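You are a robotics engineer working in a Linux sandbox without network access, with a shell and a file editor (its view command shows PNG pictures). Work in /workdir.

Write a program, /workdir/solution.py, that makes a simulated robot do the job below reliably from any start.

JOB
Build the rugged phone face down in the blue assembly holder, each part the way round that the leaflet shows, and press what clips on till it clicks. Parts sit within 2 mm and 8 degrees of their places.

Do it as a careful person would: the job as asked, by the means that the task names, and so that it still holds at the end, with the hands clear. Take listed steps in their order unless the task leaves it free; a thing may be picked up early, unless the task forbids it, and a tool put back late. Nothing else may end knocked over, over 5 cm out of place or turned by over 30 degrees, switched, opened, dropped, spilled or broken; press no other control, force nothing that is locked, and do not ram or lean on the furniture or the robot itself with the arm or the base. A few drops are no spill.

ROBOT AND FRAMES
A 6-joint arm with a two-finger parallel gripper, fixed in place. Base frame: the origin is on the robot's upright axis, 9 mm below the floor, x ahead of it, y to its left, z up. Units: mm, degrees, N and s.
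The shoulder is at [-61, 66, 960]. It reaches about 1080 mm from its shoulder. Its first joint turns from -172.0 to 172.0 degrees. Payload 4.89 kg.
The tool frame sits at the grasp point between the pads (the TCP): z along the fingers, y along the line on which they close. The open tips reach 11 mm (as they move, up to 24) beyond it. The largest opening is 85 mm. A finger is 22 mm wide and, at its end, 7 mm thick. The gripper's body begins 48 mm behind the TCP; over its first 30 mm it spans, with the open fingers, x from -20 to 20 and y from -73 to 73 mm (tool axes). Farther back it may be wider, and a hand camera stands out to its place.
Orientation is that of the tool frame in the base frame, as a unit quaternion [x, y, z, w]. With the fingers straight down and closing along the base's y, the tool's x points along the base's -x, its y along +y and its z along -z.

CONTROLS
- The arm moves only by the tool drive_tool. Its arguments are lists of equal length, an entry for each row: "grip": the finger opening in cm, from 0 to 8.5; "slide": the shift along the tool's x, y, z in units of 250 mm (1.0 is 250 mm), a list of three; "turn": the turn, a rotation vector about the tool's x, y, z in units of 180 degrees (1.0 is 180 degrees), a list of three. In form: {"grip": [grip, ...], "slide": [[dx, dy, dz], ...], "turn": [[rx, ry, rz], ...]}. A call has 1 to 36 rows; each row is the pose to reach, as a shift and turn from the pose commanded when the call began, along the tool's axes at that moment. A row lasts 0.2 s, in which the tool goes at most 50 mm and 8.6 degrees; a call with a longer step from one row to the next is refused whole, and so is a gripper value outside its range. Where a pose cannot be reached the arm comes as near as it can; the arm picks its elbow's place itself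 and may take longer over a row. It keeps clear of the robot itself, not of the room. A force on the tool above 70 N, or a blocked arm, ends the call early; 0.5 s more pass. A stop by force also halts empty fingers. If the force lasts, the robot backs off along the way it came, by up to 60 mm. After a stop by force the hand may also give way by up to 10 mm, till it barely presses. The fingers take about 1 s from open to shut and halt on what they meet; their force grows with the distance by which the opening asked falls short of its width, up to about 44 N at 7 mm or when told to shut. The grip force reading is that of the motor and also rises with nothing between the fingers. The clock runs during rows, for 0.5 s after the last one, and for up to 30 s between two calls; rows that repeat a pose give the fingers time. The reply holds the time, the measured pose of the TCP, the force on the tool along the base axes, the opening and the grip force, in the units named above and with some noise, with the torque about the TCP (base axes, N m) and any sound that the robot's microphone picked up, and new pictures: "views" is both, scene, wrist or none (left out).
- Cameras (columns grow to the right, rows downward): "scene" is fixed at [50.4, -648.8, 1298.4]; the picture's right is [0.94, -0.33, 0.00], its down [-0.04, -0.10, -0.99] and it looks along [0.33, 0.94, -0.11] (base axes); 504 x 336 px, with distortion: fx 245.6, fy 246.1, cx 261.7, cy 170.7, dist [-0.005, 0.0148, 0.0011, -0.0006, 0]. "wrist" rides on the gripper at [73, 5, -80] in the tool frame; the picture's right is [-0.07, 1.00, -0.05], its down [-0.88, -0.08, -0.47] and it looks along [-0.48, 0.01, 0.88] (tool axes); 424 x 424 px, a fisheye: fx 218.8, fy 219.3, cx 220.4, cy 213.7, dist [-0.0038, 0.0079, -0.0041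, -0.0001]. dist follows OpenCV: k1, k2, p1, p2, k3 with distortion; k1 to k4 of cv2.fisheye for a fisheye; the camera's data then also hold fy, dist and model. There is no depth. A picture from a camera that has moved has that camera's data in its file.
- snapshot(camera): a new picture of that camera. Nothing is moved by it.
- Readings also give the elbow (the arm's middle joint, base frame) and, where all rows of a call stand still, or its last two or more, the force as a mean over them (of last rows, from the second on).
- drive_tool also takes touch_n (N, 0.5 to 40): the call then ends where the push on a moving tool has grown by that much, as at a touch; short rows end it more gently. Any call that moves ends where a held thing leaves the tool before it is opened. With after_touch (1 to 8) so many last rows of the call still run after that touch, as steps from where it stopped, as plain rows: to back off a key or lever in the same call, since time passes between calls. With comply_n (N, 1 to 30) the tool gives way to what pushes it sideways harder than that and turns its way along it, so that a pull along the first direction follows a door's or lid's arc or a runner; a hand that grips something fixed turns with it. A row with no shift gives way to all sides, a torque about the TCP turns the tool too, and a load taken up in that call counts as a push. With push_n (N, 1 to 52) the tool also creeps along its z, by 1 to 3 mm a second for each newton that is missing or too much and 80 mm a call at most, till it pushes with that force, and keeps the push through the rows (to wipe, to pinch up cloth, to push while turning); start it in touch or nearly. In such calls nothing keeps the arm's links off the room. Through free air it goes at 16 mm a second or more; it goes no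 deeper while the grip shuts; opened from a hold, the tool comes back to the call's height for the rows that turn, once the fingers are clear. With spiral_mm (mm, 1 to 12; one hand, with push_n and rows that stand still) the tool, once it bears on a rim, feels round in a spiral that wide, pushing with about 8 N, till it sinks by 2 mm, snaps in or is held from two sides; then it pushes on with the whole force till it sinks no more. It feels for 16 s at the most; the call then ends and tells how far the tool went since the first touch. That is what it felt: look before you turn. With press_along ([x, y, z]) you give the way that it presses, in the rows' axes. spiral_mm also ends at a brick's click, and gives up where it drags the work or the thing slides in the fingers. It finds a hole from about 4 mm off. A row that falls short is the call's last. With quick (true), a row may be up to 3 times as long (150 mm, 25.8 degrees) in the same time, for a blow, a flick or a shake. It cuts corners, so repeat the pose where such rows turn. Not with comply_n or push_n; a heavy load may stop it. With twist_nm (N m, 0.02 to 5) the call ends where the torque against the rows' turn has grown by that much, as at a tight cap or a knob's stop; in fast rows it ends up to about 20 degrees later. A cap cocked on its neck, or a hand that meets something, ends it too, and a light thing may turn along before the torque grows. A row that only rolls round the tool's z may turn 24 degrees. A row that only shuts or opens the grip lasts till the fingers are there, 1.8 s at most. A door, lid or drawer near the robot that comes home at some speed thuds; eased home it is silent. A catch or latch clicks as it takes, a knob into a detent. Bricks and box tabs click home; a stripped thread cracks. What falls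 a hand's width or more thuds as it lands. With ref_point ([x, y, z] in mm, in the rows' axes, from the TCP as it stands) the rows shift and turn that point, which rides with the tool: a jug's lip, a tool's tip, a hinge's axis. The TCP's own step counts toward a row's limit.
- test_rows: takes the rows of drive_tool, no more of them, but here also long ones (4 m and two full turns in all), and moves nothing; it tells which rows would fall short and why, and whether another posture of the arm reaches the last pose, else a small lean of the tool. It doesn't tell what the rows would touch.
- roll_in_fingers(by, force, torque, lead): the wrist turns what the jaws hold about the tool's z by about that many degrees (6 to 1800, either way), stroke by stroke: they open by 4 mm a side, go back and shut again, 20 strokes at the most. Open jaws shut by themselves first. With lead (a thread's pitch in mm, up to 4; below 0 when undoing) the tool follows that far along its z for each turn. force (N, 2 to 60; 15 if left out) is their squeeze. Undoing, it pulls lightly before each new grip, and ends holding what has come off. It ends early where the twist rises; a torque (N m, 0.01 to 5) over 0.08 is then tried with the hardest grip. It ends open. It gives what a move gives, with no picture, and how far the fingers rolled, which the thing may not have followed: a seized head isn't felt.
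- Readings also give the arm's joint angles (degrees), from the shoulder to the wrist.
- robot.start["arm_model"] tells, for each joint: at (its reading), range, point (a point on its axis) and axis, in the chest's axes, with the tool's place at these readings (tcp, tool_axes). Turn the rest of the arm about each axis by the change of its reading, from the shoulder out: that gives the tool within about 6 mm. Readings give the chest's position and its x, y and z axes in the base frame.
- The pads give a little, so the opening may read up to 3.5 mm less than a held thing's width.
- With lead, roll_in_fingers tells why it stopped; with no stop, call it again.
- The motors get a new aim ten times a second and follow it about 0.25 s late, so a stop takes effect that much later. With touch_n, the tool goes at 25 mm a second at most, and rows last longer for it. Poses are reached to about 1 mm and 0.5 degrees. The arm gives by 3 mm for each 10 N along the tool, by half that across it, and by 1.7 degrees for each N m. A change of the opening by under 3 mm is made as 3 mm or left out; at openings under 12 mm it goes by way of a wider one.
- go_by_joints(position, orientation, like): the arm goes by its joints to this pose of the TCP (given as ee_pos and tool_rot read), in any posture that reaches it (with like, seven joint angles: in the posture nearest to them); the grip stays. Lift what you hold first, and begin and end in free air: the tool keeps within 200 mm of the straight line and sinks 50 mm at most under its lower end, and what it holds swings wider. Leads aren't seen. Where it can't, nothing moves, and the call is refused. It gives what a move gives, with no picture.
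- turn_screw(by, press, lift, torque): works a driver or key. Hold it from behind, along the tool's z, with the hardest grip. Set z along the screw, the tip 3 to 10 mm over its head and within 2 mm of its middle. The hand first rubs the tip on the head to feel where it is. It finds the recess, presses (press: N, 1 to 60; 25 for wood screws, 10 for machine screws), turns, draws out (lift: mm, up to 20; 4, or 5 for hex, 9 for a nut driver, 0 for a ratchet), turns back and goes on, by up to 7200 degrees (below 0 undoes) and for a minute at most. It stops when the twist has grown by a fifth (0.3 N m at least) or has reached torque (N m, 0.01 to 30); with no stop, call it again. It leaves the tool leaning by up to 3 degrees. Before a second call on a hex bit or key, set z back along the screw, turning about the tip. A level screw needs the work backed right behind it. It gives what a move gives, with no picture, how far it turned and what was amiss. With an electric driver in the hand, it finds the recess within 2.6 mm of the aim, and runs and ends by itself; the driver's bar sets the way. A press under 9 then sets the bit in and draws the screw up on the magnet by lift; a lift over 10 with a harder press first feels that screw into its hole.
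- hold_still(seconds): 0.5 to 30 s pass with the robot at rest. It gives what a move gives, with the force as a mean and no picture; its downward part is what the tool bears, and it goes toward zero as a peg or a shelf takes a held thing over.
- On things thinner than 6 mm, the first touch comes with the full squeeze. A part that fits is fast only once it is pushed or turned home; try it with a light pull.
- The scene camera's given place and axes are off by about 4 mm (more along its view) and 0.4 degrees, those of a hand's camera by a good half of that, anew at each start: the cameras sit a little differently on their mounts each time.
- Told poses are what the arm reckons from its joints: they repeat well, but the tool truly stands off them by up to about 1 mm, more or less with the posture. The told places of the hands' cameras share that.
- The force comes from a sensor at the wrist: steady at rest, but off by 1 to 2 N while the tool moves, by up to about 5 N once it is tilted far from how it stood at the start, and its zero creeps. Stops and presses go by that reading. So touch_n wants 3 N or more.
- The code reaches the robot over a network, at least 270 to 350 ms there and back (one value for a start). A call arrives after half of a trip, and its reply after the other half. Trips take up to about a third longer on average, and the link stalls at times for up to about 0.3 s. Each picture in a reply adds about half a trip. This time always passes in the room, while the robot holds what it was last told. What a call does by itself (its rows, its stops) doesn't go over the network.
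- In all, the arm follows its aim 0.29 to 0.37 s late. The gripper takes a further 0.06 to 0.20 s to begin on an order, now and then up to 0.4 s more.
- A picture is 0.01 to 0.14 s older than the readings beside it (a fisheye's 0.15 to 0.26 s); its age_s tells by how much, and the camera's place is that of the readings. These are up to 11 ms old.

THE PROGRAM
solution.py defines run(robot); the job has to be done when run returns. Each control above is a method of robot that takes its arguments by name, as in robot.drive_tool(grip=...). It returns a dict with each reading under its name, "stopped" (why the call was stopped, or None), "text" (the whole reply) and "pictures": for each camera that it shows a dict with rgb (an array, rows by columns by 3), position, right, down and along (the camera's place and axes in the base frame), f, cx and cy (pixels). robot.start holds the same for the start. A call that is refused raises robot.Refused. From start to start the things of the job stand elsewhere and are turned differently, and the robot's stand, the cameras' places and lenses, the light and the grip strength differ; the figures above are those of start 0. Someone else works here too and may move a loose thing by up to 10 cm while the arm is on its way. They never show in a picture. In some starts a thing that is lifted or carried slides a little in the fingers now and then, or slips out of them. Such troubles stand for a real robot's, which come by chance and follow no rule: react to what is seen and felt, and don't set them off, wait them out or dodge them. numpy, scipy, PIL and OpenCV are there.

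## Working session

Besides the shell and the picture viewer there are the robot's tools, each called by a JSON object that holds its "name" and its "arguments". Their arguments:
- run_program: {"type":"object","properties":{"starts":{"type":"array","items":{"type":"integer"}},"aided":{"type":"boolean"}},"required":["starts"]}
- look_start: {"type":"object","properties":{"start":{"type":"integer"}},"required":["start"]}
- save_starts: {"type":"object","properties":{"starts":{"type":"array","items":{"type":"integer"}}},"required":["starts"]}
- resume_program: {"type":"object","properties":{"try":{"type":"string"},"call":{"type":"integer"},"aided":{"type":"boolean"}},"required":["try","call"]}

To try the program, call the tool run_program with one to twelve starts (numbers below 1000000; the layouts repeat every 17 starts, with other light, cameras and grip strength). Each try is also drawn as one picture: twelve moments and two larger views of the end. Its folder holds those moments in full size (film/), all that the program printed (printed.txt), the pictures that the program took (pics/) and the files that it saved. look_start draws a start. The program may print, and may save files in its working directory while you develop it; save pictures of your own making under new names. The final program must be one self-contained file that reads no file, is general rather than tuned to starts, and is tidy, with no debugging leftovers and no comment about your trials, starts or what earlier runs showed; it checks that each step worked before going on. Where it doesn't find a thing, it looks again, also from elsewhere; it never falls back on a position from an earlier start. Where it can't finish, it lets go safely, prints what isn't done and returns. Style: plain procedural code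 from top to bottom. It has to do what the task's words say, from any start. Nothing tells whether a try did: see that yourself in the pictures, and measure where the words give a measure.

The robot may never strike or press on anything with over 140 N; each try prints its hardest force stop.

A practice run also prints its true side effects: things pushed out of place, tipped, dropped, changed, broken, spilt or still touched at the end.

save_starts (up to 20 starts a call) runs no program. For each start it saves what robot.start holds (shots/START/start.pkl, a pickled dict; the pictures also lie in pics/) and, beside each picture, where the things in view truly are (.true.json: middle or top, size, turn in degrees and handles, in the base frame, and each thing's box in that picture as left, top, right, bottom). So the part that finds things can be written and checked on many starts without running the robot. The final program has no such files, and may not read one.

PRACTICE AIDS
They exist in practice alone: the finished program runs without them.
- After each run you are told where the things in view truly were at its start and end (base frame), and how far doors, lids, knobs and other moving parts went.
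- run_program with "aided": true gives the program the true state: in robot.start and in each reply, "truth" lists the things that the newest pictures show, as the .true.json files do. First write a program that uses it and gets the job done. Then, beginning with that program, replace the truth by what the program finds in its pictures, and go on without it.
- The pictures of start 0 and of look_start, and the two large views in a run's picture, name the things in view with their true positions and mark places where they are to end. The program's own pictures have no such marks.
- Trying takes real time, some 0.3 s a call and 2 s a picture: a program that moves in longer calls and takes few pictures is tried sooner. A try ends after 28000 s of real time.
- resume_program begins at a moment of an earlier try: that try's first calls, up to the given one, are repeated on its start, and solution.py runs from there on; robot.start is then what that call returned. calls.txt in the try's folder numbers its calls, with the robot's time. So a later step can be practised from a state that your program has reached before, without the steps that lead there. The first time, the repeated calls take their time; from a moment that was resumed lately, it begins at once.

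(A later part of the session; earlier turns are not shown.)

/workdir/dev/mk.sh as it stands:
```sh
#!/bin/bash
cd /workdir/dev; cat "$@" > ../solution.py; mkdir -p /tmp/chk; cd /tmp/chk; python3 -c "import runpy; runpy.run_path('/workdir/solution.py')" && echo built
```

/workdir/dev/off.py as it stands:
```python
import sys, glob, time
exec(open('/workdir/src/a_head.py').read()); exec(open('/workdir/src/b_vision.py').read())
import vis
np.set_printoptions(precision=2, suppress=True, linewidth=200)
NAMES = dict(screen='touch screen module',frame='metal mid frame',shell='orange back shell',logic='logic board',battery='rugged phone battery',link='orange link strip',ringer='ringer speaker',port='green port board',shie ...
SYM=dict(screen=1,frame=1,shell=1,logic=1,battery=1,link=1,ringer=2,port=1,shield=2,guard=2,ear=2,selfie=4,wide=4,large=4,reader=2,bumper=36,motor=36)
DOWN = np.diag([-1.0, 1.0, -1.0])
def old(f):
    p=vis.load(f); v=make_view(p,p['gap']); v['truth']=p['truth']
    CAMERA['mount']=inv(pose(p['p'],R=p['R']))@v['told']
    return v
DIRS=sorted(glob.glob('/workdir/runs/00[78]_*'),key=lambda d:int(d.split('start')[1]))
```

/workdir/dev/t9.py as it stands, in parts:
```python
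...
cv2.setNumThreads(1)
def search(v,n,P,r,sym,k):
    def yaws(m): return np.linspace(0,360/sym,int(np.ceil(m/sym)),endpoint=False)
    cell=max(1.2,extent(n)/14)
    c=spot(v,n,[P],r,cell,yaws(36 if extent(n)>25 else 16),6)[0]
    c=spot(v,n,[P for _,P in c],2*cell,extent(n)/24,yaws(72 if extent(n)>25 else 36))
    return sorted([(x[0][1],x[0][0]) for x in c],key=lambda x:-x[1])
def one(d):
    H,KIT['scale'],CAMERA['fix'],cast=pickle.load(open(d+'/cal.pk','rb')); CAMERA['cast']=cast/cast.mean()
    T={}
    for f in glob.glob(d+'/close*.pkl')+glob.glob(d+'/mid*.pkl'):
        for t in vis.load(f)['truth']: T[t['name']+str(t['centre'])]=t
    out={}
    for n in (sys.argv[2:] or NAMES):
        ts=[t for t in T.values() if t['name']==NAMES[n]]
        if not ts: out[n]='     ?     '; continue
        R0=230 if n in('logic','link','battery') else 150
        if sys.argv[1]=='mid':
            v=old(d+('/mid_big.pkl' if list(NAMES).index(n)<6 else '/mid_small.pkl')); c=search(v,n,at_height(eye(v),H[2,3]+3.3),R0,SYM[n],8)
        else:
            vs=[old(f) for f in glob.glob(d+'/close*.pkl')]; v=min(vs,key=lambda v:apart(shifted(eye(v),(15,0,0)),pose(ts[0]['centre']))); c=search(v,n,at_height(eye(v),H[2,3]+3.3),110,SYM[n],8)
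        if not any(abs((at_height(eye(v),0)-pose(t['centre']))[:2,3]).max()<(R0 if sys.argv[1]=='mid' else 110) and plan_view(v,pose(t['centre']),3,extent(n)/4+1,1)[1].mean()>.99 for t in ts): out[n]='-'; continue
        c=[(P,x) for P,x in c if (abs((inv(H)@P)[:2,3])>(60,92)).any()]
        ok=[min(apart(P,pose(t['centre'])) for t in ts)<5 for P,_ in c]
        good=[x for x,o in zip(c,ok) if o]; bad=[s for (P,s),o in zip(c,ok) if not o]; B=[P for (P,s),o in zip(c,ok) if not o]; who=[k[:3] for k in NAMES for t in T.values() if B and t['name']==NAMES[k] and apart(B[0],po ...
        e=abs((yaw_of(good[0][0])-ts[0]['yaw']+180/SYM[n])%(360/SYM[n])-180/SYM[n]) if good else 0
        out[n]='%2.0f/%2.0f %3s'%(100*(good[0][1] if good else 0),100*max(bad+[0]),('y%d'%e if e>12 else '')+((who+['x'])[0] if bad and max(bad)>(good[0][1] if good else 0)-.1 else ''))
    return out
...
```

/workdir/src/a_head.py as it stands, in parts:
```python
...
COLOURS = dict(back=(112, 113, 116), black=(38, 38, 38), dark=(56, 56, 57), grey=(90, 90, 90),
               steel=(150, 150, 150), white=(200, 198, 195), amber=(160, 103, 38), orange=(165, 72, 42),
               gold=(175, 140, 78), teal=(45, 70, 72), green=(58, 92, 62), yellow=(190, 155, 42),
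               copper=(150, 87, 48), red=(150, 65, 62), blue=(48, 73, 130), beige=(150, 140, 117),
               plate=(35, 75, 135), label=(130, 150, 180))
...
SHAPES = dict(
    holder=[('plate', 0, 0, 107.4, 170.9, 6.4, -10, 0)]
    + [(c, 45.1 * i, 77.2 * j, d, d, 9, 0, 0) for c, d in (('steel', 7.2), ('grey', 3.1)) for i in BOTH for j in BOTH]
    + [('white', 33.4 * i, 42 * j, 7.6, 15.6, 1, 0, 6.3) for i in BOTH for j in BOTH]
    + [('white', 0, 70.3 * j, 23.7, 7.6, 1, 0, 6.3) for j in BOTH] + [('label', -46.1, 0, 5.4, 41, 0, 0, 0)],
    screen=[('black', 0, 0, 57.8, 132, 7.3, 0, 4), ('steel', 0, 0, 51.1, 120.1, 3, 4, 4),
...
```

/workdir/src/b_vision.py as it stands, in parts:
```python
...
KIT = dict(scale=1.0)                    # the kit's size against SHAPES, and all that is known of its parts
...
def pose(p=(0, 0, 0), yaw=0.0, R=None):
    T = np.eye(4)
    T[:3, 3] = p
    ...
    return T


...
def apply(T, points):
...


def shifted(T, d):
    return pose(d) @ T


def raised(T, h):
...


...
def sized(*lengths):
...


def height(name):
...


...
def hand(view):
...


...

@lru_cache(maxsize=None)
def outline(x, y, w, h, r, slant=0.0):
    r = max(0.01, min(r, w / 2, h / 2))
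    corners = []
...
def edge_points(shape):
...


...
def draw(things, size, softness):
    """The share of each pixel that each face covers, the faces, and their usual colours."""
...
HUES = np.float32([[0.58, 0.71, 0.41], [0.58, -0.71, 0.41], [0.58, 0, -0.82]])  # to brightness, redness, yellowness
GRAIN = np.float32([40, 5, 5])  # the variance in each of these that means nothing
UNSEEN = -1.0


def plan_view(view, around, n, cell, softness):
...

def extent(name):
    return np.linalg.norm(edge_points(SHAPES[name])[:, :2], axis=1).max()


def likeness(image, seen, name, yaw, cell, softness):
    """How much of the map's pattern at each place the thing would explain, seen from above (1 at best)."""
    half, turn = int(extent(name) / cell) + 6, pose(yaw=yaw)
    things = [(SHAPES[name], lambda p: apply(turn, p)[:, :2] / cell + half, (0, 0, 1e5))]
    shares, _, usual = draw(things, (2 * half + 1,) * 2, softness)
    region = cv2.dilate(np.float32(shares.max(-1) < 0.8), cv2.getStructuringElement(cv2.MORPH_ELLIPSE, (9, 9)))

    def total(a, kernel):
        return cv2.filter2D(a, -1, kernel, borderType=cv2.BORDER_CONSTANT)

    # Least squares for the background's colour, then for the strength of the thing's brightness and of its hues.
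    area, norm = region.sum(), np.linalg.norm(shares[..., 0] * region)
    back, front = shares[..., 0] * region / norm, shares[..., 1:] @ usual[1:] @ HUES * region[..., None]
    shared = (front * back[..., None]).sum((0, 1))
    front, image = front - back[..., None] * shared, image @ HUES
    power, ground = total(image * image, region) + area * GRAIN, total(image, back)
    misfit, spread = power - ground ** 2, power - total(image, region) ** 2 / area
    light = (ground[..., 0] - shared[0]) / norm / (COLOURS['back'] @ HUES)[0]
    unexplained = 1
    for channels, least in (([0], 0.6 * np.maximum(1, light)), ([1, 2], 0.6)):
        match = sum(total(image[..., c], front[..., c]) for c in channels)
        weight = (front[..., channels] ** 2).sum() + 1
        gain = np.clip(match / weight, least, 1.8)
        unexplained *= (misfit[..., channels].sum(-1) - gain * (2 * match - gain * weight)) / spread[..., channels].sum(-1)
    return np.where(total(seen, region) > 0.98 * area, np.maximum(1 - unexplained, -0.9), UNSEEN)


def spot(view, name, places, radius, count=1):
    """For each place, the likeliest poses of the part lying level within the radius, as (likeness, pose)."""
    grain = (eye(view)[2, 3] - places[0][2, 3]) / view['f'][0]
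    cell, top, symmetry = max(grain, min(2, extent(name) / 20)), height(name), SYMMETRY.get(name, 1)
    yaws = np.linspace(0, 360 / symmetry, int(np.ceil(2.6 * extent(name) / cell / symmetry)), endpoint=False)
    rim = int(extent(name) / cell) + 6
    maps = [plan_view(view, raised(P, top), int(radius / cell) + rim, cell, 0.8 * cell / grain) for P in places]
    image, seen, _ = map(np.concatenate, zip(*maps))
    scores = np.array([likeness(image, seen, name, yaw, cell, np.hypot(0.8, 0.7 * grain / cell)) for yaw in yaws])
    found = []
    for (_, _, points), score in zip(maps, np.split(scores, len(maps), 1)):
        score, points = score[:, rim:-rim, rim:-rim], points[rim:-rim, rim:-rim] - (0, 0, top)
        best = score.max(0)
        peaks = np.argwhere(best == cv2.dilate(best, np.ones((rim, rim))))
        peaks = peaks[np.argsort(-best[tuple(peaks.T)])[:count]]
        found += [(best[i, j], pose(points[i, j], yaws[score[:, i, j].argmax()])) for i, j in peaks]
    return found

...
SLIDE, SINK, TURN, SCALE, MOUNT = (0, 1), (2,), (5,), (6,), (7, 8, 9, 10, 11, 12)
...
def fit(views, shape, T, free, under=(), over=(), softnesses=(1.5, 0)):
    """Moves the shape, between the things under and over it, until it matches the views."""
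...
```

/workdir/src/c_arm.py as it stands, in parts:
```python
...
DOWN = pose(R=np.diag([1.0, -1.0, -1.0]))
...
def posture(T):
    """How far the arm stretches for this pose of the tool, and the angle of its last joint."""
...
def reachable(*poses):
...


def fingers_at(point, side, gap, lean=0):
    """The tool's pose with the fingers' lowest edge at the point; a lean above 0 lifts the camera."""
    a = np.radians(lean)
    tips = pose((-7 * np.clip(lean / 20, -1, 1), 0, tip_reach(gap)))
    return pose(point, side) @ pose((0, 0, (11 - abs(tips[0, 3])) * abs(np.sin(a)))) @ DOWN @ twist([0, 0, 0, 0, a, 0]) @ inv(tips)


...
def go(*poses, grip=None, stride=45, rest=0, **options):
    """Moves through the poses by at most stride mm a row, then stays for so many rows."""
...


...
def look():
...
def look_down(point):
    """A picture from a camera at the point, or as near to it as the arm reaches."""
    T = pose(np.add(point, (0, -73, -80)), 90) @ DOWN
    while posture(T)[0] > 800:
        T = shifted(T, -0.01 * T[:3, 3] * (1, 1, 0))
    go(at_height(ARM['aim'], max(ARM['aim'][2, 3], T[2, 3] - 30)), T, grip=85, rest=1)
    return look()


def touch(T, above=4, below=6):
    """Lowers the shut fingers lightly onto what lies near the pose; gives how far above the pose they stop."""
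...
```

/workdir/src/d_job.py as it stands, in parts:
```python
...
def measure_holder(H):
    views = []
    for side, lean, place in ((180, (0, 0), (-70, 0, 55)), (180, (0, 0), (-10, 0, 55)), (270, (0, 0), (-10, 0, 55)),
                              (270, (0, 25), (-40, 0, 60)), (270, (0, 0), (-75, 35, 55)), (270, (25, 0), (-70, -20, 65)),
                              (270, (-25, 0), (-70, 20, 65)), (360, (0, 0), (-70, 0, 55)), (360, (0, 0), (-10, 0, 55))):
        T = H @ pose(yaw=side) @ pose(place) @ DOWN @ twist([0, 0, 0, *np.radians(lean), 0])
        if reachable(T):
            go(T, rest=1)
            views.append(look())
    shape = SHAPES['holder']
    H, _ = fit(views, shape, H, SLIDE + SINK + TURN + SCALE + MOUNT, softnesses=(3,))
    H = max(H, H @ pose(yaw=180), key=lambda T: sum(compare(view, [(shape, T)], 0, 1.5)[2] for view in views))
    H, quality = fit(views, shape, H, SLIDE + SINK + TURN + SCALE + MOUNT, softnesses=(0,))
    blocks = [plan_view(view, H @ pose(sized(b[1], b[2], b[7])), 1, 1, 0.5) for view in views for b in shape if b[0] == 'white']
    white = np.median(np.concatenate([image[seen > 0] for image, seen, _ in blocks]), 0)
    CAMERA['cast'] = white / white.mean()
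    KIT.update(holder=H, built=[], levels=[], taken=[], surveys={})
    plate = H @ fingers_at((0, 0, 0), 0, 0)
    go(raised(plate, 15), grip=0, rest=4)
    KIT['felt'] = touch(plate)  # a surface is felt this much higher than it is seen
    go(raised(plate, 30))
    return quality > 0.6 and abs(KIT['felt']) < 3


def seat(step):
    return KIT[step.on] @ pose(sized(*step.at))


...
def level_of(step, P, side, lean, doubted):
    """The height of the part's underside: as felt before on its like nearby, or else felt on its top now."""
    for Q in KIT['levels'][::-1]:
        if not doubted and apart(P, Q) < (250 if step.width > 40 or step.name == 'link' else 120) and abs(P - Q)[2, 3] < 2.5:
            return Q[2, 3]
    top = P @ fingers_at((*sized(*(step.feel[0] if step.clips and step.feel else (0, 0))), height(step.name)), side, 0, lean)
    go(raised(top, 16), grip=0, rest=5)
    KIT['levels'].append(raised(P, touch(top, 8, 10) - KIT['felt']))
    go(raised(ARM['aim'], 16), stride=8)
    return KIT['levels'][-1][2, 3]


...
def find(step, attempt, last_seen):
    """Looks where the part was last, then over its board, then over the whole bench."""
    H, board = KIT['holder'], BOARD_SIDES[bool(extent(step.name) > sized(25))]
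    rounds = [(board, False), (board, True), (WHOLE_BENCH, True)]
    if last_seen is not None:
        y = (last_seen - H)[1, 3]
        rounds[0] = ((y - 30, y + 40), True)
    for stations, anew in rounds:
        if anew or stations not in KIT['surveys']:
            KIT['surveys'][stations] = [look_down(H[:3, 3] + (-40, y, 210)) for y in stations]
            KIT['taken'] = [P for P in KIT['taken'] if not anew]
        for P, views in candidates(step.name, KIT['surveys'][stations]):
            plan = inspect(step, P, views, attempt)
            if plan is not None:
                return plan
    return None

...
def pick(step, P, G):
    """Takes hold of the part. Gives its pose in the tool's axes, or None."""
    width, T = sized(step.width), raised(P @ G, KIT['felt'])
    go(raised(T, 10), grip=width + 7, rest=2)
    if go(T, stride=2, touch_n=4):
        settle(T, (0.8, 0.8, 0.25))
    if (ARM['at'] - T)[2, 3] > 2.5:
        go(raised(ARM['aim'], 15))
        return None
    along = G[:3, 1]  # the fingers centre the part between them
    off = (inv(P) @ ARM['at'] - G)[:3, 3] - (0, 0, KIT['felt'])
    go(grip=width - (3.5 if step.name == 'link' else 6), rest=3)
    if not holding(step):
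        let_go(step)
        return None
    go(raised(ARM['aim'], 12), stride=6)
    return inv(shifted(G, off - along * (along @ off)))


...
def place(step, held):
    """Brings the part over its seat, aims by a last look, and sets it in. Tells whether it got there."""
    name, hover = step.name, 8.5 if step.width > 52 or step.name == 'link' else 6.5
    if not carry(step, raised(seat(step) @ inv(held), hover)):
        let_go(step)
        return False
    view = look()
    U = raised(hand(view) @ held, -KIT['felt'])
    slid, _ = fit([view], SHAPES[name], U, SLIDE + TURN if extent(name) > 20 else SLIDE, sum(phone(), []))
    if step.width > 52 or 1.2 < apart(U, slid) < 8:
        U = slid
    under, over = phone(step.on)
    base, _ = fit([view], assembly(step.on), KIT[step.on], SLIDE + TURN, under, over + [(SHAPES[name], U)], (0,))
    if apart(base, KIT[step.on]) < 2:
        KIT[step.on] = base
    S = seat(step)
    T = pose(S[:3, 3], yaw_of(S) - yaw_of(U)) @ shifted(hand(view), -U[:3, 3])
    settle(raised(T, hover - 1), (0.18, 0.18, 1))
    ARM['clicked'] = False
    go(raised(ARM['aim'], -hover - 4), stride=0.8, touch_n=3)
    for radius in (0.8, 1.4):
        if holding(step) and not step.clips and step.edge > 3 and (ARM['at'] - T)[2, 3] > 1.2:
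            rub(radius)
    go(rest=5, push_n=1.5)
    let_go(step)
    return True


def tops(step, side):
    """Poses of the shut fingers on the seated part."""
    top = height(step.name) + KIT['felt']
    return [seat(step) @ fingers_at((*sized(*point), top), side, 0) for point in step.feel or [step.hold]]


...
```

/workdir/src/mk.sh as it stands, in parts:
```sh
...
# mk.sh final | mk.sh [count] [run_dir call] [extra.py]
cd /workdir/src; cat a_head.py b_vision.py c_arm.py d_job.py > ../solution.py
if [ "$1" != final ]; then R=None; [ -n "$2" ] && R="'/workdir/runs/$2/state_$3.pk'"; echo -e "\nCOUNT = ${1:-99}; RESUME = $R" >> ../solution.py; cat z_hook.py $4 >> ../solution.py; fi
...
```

View /workdir/pics/a.png

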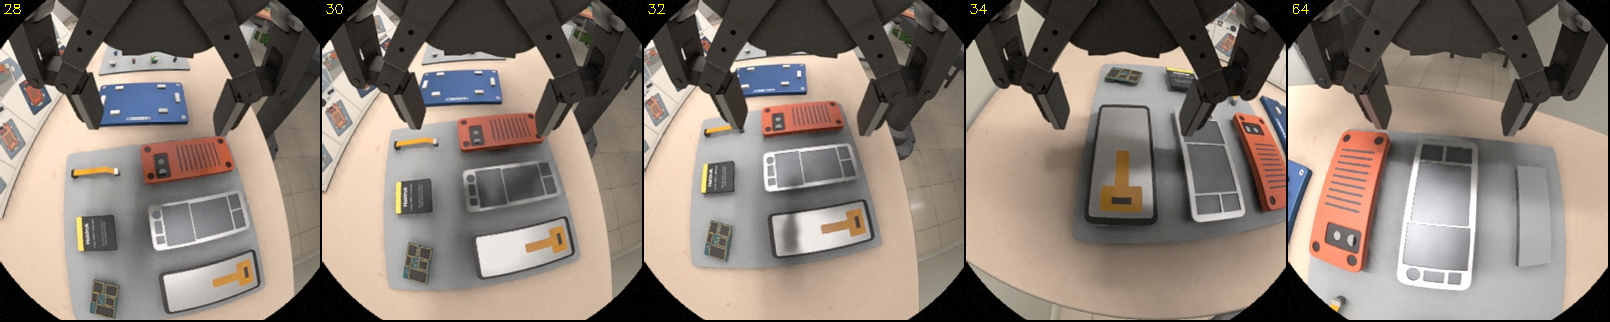

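```bash
cd /workdir/src; python3 - <<'E'
s=open('b_vision.py').read()
old=s[s.index("def likeness("):s.index("def spot(view")]
new='''def edge_directions(image):
    """The direction of the edge at each pixel, as a vector at twice its angle; sharp edges all count alike."""
    slope = cv2.Sobel(image, -1, 1, 0, scale=1 / 8) + 1j * cv2.Sobel(image, -1, 0, 1, scale=1 / 8)
    field = (slope * slope).sum(-1)
    field /= abs(field) + 2 * GRAIN[0]
    return np.dstack([field.real, field.imag])


def likeness(image, edges, seen, name, yaw, cell, softness):
    """How well the part, seen from above, would explain the map at each place (1 at best).

    Small parts are judged by brightness and hue; large ones, which mirror the lamps, by edges and hue.
    """
    half, turn = int(extent(name) / cell) + 6, pose(yaw=yaw)
    things = [(SHAPES[name], lambda p: apply(turn, p)[:, :2] / cell + half, (0, 0, 1e5))]
    shares, _, usual = draw(things, (2 * half + 1,) * 2, softness)
    region = cv2.dilate(np.float32(shares.max(-1) < 0.8), cv2.getStructuringElement(cv2.MORPH_ELLIPSE, (9, 9)))
    area, norm = region.sum(), np.linalg.norm(shares[..., 0] * region)
    back, front = shares[..., 0] * region / norm, shares[..., 1:] @ usual[1:] @ HUES * region[..., None]

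    def total(a, kernel):
        return cv2.filter2D(a, -1, kernel, borderType=cv2.BORDER_CONSTANT)

    def unexplained(channels):
        """The share of the pattern that is left with the best background and the best strength of the part."""
        match, weight, misfit, spread, least = 0, 1, 0, 0, 0.6
        for c in channels:
            shown, shared = image[..., c], (front[..., c] * back).sum()
            power, ground = total(shown * shown, region) + area * GRAIN[c], total(shown, back)
            match += total(shown, front[..., c] - back * shared)
            weight += ((front[..., c] - back * shared) ** 2).sum()
            misfit += power - ground ** 2
            spread += power - total(shown, region) ** 2 / area
            if c == 0:
                least *= np.maximum(1, (ground - shared) / norm / (COLOURS['back'] @ HUES)[0])
        gain = np.clip(match / weight, least, 1.8)
        return (misfit - gain * (2 * match - gain * weight)) / spread

    if extent(name) < SMALL:
        left, needed = unexplained([0]) * unexplained([1, 2]), 0.98
    else:
        drawn = edge_directions(shares @ usual)
        match = sum(total(edges[..., c], drawn[..., c]) for c in (0, 1))
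        strength = np.sqrt((total((edges * edges).sum(-1), region) + 0.02 * area) * (drawn * drawn).sum())
        left, needed = (1 - match / strength) * np.maximum(0.9, unexplained([1, 2])), 0.75
    return np.where(total(seen, region) > needed * area, np.maximum(1 - left, -0.9), UNSEEN)


'''
s=s.replace(old,new).replace("UNSEEN = -1.0\n","UNSEEN = -1.0\nSMALL = 16  # how far a small part reaches from its middle, at most\n")
s=s.replace("    scores = np.array([likeness(image, seen, name, yaw, cell, np.hypot(0.8, 0.7 * grain / cell)) for yaw in yaws])","""    edges = edge_directions(image) * cv2.erode(seen, np.ones((3, 3)))[..., None]
    image, softness = image @ HUES, np.hypot(0.8, 0.7 * grain / cell)
    scores = np.array([likeness(image, edges, seen, name, yaw, cell, softness) for yaw in yaws])""")
s=s.replace("cell, top, symmetry = max(grain, min(2, extent(name) / 20))","cell, top, symmetry = max(grain, min(2.5, extent(name) / 20))")
s=s.replace("""def extent(name):
    return np.linalg.norm(edge_points(SHAPES[name])[:, :2], axis=1).max()""","""@lru_cache(maxsize=None)
def extent(name):
    return max(np.linalg.norm(outline(*b[1:6]), axis=1).max() for b in SHAPES[name])""")
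open('b_vision.py','w').write(s)
s=open('d_job.py').read()
s=s.replace("""    H, quality = fit(views, shape, H, SLIDE + SINK + TURN + SCALE + MOUNT, softnesses=(0,))
""","""    plate = H @ fingers_at((0, 0, 0), 0, 0)
    go(raised(plate, 15), grip=0, rest=4)
    H = raised(H, touch(plate))
    go(raised(plate, 30))
    H, quality = fit(views, shape, H, SLIDE + TURN + SCALE + MOUNT)
""")
old=s[s.index("    plate = H @ fingers_at((0, 0, 0), 0, 0)\n    go(raised(plate, 15), grip=0, rest=4)\n    KIT['felt']"):s.index("def seat(")]
s=s.replace(old,"    return quality > 0.6\n\n\n")
s=s.replace(" - KIT['felt']))","))").replace("raised(P @ G, KIT['felt'])","P @ G").replace(" - (0, 0, KIT['felt'])","").replace("raised(hand(view) @ held, -KIT['felt'])","hand(view) @ held")
s=s.replace("    top = height(step.name) + KIT['felt']\n","").replace("(*sized(*point), top)","(*sized(*point), height(step.name))")
s=s.replace("bool(extent(step.name) > sized(25))","extent(step.name) > 25").replace("< 16","< SMALL")
s=s.replace("""        if reachable(T):
            go(T, rest=1)
            views.append(look())""","""        go(within_reach(T), rest=1)
        views.append(look())""")
assert 'felt\']' not in s
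open('d_job.py','w').write(s)
s=open('c_arm.py').read()
s=s.replace("""    T = pose(np.add(point, (0, -73, -80)), 90) @ DOWN
    while posture(T)[0] > 800:
        T = shifted(T, -0.01 * T[:3, 3] * (1, 1, 0))
""","""    T = within_reach(pose(np.add(point, (0, -73, -80)), 90) @ DOWN)
""").replace("def fingers_at(","""def within_reach(T):
    while posture(T)[0] > 800:
        T = shifted(T, -0.01 * T[:3, 3] * (1, 1, 0))
    return T


def fingers_at(""")
open('c_arm.py','w').write(s)
E
cd ../dev; python3 - <<'E'
s=open('t9.py').read()
s=s[:s.index("def search")]+"def search(v,n,P,r,sym,k): return [(P,x) for x,P in spot(v,n,[P],r,6)]\n"+s[s.index("def one"):]
s=s.replace("[1].mean()>.99","[1].mean()>.85")
open('t9.py','w').write(s)
E
export OMP_NUM_THREADS=1 OPENBLAS_NUM_THREADS=1; A="screen frame shell logic battery link guard"; python3 t9.py mid $A 2>&1 | tail -9;  python3 t9.py close $A 2>&1 | tail -9
```

```text
screen|87/28|84/32|82/18|87/32|85/30|85/26|82/27|83/28|86/21|85/29|86/25
frame|69/46|54/47 scr|68/40|76/45|68/44|68/45|68/41|57/45|72/41|66/44|61/48
shell|85/13|82/23|80/26|81/27|79/12|80/15|77/ 0|77/33|81/ 0|78/15|86/28
logic|-|-|-|-|-|-|-|-|-|-|-
battery|-|-|-|-|68/48|83/34|-|-|73/49|-|83/36
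link|-|-|-|-|70/49|-|-|-|-|-|-
guard|81/46|57/46|78/43|78/42|71/44|87/42|77/47|83/45|77/42|72/45|82/41
101.19755005836487
screen|86/ 5|-|-|78/13|82/19|69/ 1|75/10|71/20|81/ 8|-|76/11
frame|74/39|59/14|69/ 3|66/42|68/38|61/36|70/37|54/39|66/34|65/24|61/41
shell|81/ 0|72/ 0|83/ 0|82/ 0|76/ 0|73/ 0|75/ 0|72/ 0|80/ 0|71/ 0|82/ 0
logic|75/40|-|-|-|-|76/42|-|-|74/36|-|79/38
battery|81/47|-|-|-|76/42|83/45|74/45|-|79/45|-|81/42
link|81/54|66/48|-|78/55|75/55|77/56|79/56|67/51|76/56|-|73/52
guard|85/54|87/59|-|88/44|87/43|86/42|86/47|86/62|89/44|84/62|83/45
55.03681683540344
```

```bash
cd /workdir; wc -l src/*.py; cat src/mk.sh; cat src/a_head.py
```

```text
   96 src/a_head.py
  379 src/b_vision.py
  126 src/c_arm.py
  367 src/d_job.py
   62 src/z_hook.py
 1030 total
#!/bin/bash
# mk.sh final | mk.sh [count] [run_dir call] [extra.py]
cd /workdir/src; cat a_head.py b_vision.py c_arm.py d_job.py > ../solution.py
if [ "$1" != final ]; then R=None; [ -n "$2" ] && R="'/workdir/runs/$2/state_$3.pk'"; echo -e "\nCOUNT = ${1:-99}; RESUME = $R" >> ../solution.py; cat z_hook.py $4 >> ../solution.py; fi
mkdir -p /tmp/chk; cd /tmp/chk; python3 -c "import runpy; runpy.run_path('/workdir/solution.py')" && echo built
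"""Builds the rugged phone face down in the blue assembly holder.

Things are found by drawing their shapes into the wrist camera's pictures and moving the
drawing until it matches. Lengths are in mm, angles in degrees, poses are 4 x 4 matrices.
A thing's own axes are those it has in the holder: the holder's label at -x, the phone's
top at +y, z up from its underside.
"""
from collections import namedtuple
from functools import lru_cache

import cv2
import numpy as np
from scipy.linalg import block_diag
from scipy.spatial.transform import Rotation as Rot

# ---------------------------------------------------------------- what the things look like

COLOURS = dict(back=(112, 113, 116), black=(38, 38, 38), dark=(56, 56, 57), grey=(90, 90, 90),
               steel=(150, 150, 150), white=(200, 198, 195), amber=(160, 103, 38), orange=(165, 72, 42),
               gold=(175, 140, 78), teal=(45, 70, 72), green=(58, 92, 62), yellow=(190, 155, 42),
               copper=(150, 87, 48), red=(150, 65, 62), blue=(48, 73, 130), beige=(150, 140, 117),
               plate=(35, 75, 135), label=(130, 150, 180))
SHADES = dict(top=1.0, side=0.8, end=0.8, pocket=1.2)
BOTH = (-1, 1)
BAYS = ((-16, 56, 9.7, 9.7, .3), (0, 56, 15.7, 8.7, .3), (16, 56, 10.7, 10.7, 9), (0, 31.5, 50.7, 34.8, .3),
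        (0, -14, 46.7, 52.9, .3), (-11.5, -51, 24.7, 16.8, .3), (13.5, -51, 20.7, 16.8, .3))
SOCKETS = ((-16, 8, 13.5, 13.5), (0, 8, 10.5, 10.5), (16, 3, 14.5, 22.5), (-15.5, -9, 14.4, 11.5), (0, -12, 12.4, 6.4))

# A shape is a stack of rounded blocks: colour, x, y, width, length, corner radius, from z, to z and,
# if it runs askew, its slant. A block that ends below its start is a pocket.
SHAPES = dict(
    holder=[('plate', 0, 0, 107.4, 170.9, 6.4, -10, 0)]
    + [(c, 45.1 * i, 77.2 * j, d, d, 9, 0, 0) for c, d in (('steel', 7.2), ('grey', 3.1)) for i in BOTH for j in BOTH]
    + [('white', 33.4 * i, 42 * j, 7.6, 15.6, 1, 0, 6.3) for i in BOTH for j in BOTH]
    + [('white', 0, 70.3 * j, 23.7, 7.6, 1, 0, 6.3) for j in BOTH] + [('label', -46.1, 0, 5.4, 41, 0, 0, 0)],
    screen=[('black', 0, 0, 57.8, 132, 7.3, 0, 4), ('steel', 0, 0, 51.1, 120.1, 3, 4, 4),
            ('amber', 0, -21, 11.6, 45.4, 1.5, 4, 4), ('amber', 0, -44, 33.6, 21.5, 1.5, 4, 4),
            ('dark', 0, -46, 15.7, 5.6, 0, 4, 4)],
    frame=[('steel', 0, 0, 57.8, 132, 7.3, 0, 5)] + [('dark', *bay, 5, 3.2) for bay in BAYS],
    shell=[('orange', 0, 0, 57.8, 132, 7.3, 0, 9.8)]
    + [('black', 20 * i, 56 * j, 9.75, 9.75, 9, 9.8, 7.6) for i in BOTH for j in BOTH]
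    + [('black', -7, 39.5, 36.7, 19.75, 2.8, 9.8, 7.6), ('grey', -16, 39.5, 10.5, 10.5, 9, 7.5, 7.5),
       ('grey', 0, 39.5, 7.9, 7.9, 9, 7.5, 7.5)]
    + [('dark', 0, 14.1 - 7.03 * i, 39.9, 2.4, 9, 9.8, 9.8) for i in range(9)],
    logic=[('teal', 0, 0, 50, 34, 1, 0, 1.8)] + [('gold', x, y, w + 1.8, h + 1.8, .5, 1.8, 3) for x, y, w, h in SOCKETS]
    + [('dark', *socket, .2, 3, 1.6) for socket in SOCKETS],
    battery=[('black', 0, 0, 45.8, 51.9, 1, 0, 6), ('yellow', 0, 21.5, 44.7, 7.9, .3, 6, 6),
             ('grey', 0, 10.3, 26.8, 4.3, 0, 6, 6)],
    link=[('black', 1.55, 33.1, 11.8, 5.5, .3, 0, 5.2), ('white', -2.8, -33.7, 8.7, 4.5, .3, 2, 5.2),
          ('amber', -.55, -25.3, 8.1, 12.2, 0, 4.4, 5.2, .35), ('amber', 1.55, 5.9, 8.1, 50.3, 0, 4.4, 5.2)],
    ringer=[('black', 0, 0, 19.9, 15.9, 1.5, 0, 6.2), ('steel', 0, 0, 17, 13, 1, 6.2, 6.2)]
    + [('dark', 2.2 * i, 0, 1, 10.4, .4, 6.2, 6.2) for i in range(-3, 4)],
    port=[('green', 0, 0, 24, 16, 1, 0, 3), ('gold', 7, 4, 9.1, 5.2, .3, 3, 3.8), ('white', -3, -4.4, 7.9, 6.5, .5, 3, 5.8)],
    shield=[('copper', 0, 0, 13.9, 21.9, .6, 0, 5.2)]
    + [('dark', 3.5 * i, 7 * j, 1.2, 1.2, 9, 5.2, 5.2) for i in BOTH for j in BOTH],
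    guard=[('dark', 0, 0, 35.9, 18.9, 2.9, 0, 4.3)]
    + [(c, 8 * i, 0, d, d, 9, z, 5.2) for c, d, z in (('white', 12.9, 4.3), ('black', 10.1, 5.2)) for i in BOTH],
    ear=[('black', 0, 0, 14.9, 7.9, 1.4, 0, 5.4), ('gold', 0, 0, 12.2, 5.4, 1.6, 5.4, 5.4)],
    selfie=[('red', 0, 0, 9, 9, 1, 0, 5), ('white', 0, 0, 8.2, 8.2, 9, 5, 6.2), ('dark', 0, 0, 5.8, 5.8, 9, 6.2, 6.2),
            ('white', 0, 0, 1.8, 1.8, 9, 6.2, 6.2)],
    wide=[('blue', 0, 0, 10, 10, 1, 0, 5), ('steel', 0, 0, 9.1, 9.1, 9, 5, 6.3), ('black', 0, 0, 6.6, 6.6, 9, 6.3, 6.3),
          ('white', 0, 0, 1.8, 1.8, 9, 6.3, 6.3)],
    large=[('beige', 0, 0, 13, 13, 1, 0, 5), ('white', 0, 0, 11.8, 11.8, 9, 5, 6.3), ('black', 0, 0, 8.9, 8.9, 9, 6.3, 6.3)],
    reader=[('white', 0, 0, 13.8, 10.8, .5, 0, 5.2)]
    + [('gold', 3.4 * i, 2.1 * j, 2.4, 3.2, .2, 5.2, 5.2) for i in (-1, 0, 1) for j in BOTH],
    bumper=[('black', 0, 0, 9, 9, 9, 0, 5.6)],
    motor=[('steel', 0, 0, 9.9, 9.9, 9, 0, 5.4), ('yellow', 0, 0, 6.6, 6.6, 9, 5.4, 5.4)])

# In how many turns a part looks and fits the same.
ROUND = 72
SYMMETRY = dict(ear=2, ringer=2, reader=2, shield=2, guard=2, selfie=4, wide=4, large=4, motor=ROUND, bumper=ROUND)

# ---------------------------------------------------------------- the leaflet's steps

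# on, at: what the part goes on, and where.      side: where the camera stands out, as a turn from the part's x.
# hold: where the fingers' middle goes, so that they clear the part's neighbours.
# width, edge, depth: the part between the fingers, the height of its edge, and how far the tips go below that.
# clips: whether it is pressed till it clicks.   feel: where it is pressed or felt, if not where it is held.
Step = namedtuple('Step', 'name on at side hold width edge depth clips feel', defaults=[()])
STEPS = [Step('screen', 'holder', (0, 0, 0), -90, (0, 0), 58, 4, 3.9, False),
         Step('frame', 'screen', (0, 0, 4), -90, (0, 0), 58, 5.2, 4.6, True, [(0, 6)]),
         Step('ear', 'frame', (0, 56, 3.2), 0, (-3, 0), 8, 5.4, 3.6, False),
         Step('selfie', 'frame', (-16, 56, 3.2), 0, (-5.5, 0), 9, 5.6, 3.8, False),
         Step('motor', 'frame', (16, 56, 3.2), 180, (5.5, 0), 10, 5.4, 3.8, False),
         Step('port', 'frame', (-11.5, -51, 3.2), 0, (0, 0), 16, 3, 3.2, False, [(-3, -3), (14, 5)]),
         Step('ringer', 'frame', (13.5, -51, 3.2), 180, (1.5, 0), 16, 6.2, 4, False),
         Step('logic', 'frame', (0, 31.5, 3.2), -90, (0, 0), 50, 1.8, 3.3, False, [(-14, -9), (14, 7)]),
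         Step('large', 'logic', (-16, 8, 1.6), -90, (0, -4), 13, 5.6, 3.8, True),
         Step('wide', 'logic', (0, 8, 1.6), 180, (5, 0), 10, 5.6, 3.8, True),
         Step('reader', 'logic', (-15.5, -9, 1.6), -90, (0, -5), 14, 5.2, 3.5, True),
         Step('shield', 'logic', (16, 3, 1.6), 180, (4, 0), 22, 5.2, 3.5, True),
         Step('battery', 'frame', (0, -14, 3.2), -90, (0, 0), 46, 6, 3.8, False, [(-12, -17), (12, 17)]),
         Step('link', 'logic', (-1.55, -45.1, 1.6), -90, (1.55, 15), 8, 5.2, 3.3, True, [(1.55, 28)]),
         Step('shell', 'frame', (0, 0, 5.2), -90, (0, 0), 58, 9.8, 6.5, True),
         Step('guard', 'shell', (-7, 39.5, 7.6), 0, (0, 0), 19, 5.2, 3.8, True)]
STEPS += [Step('bumper', 'shell', (20 * i, 56 * j, 7.6), -90, (0, 6 * (i < j)), 9, 5.6, 3.9, True) for j in BOTH for i in BOTH]
```

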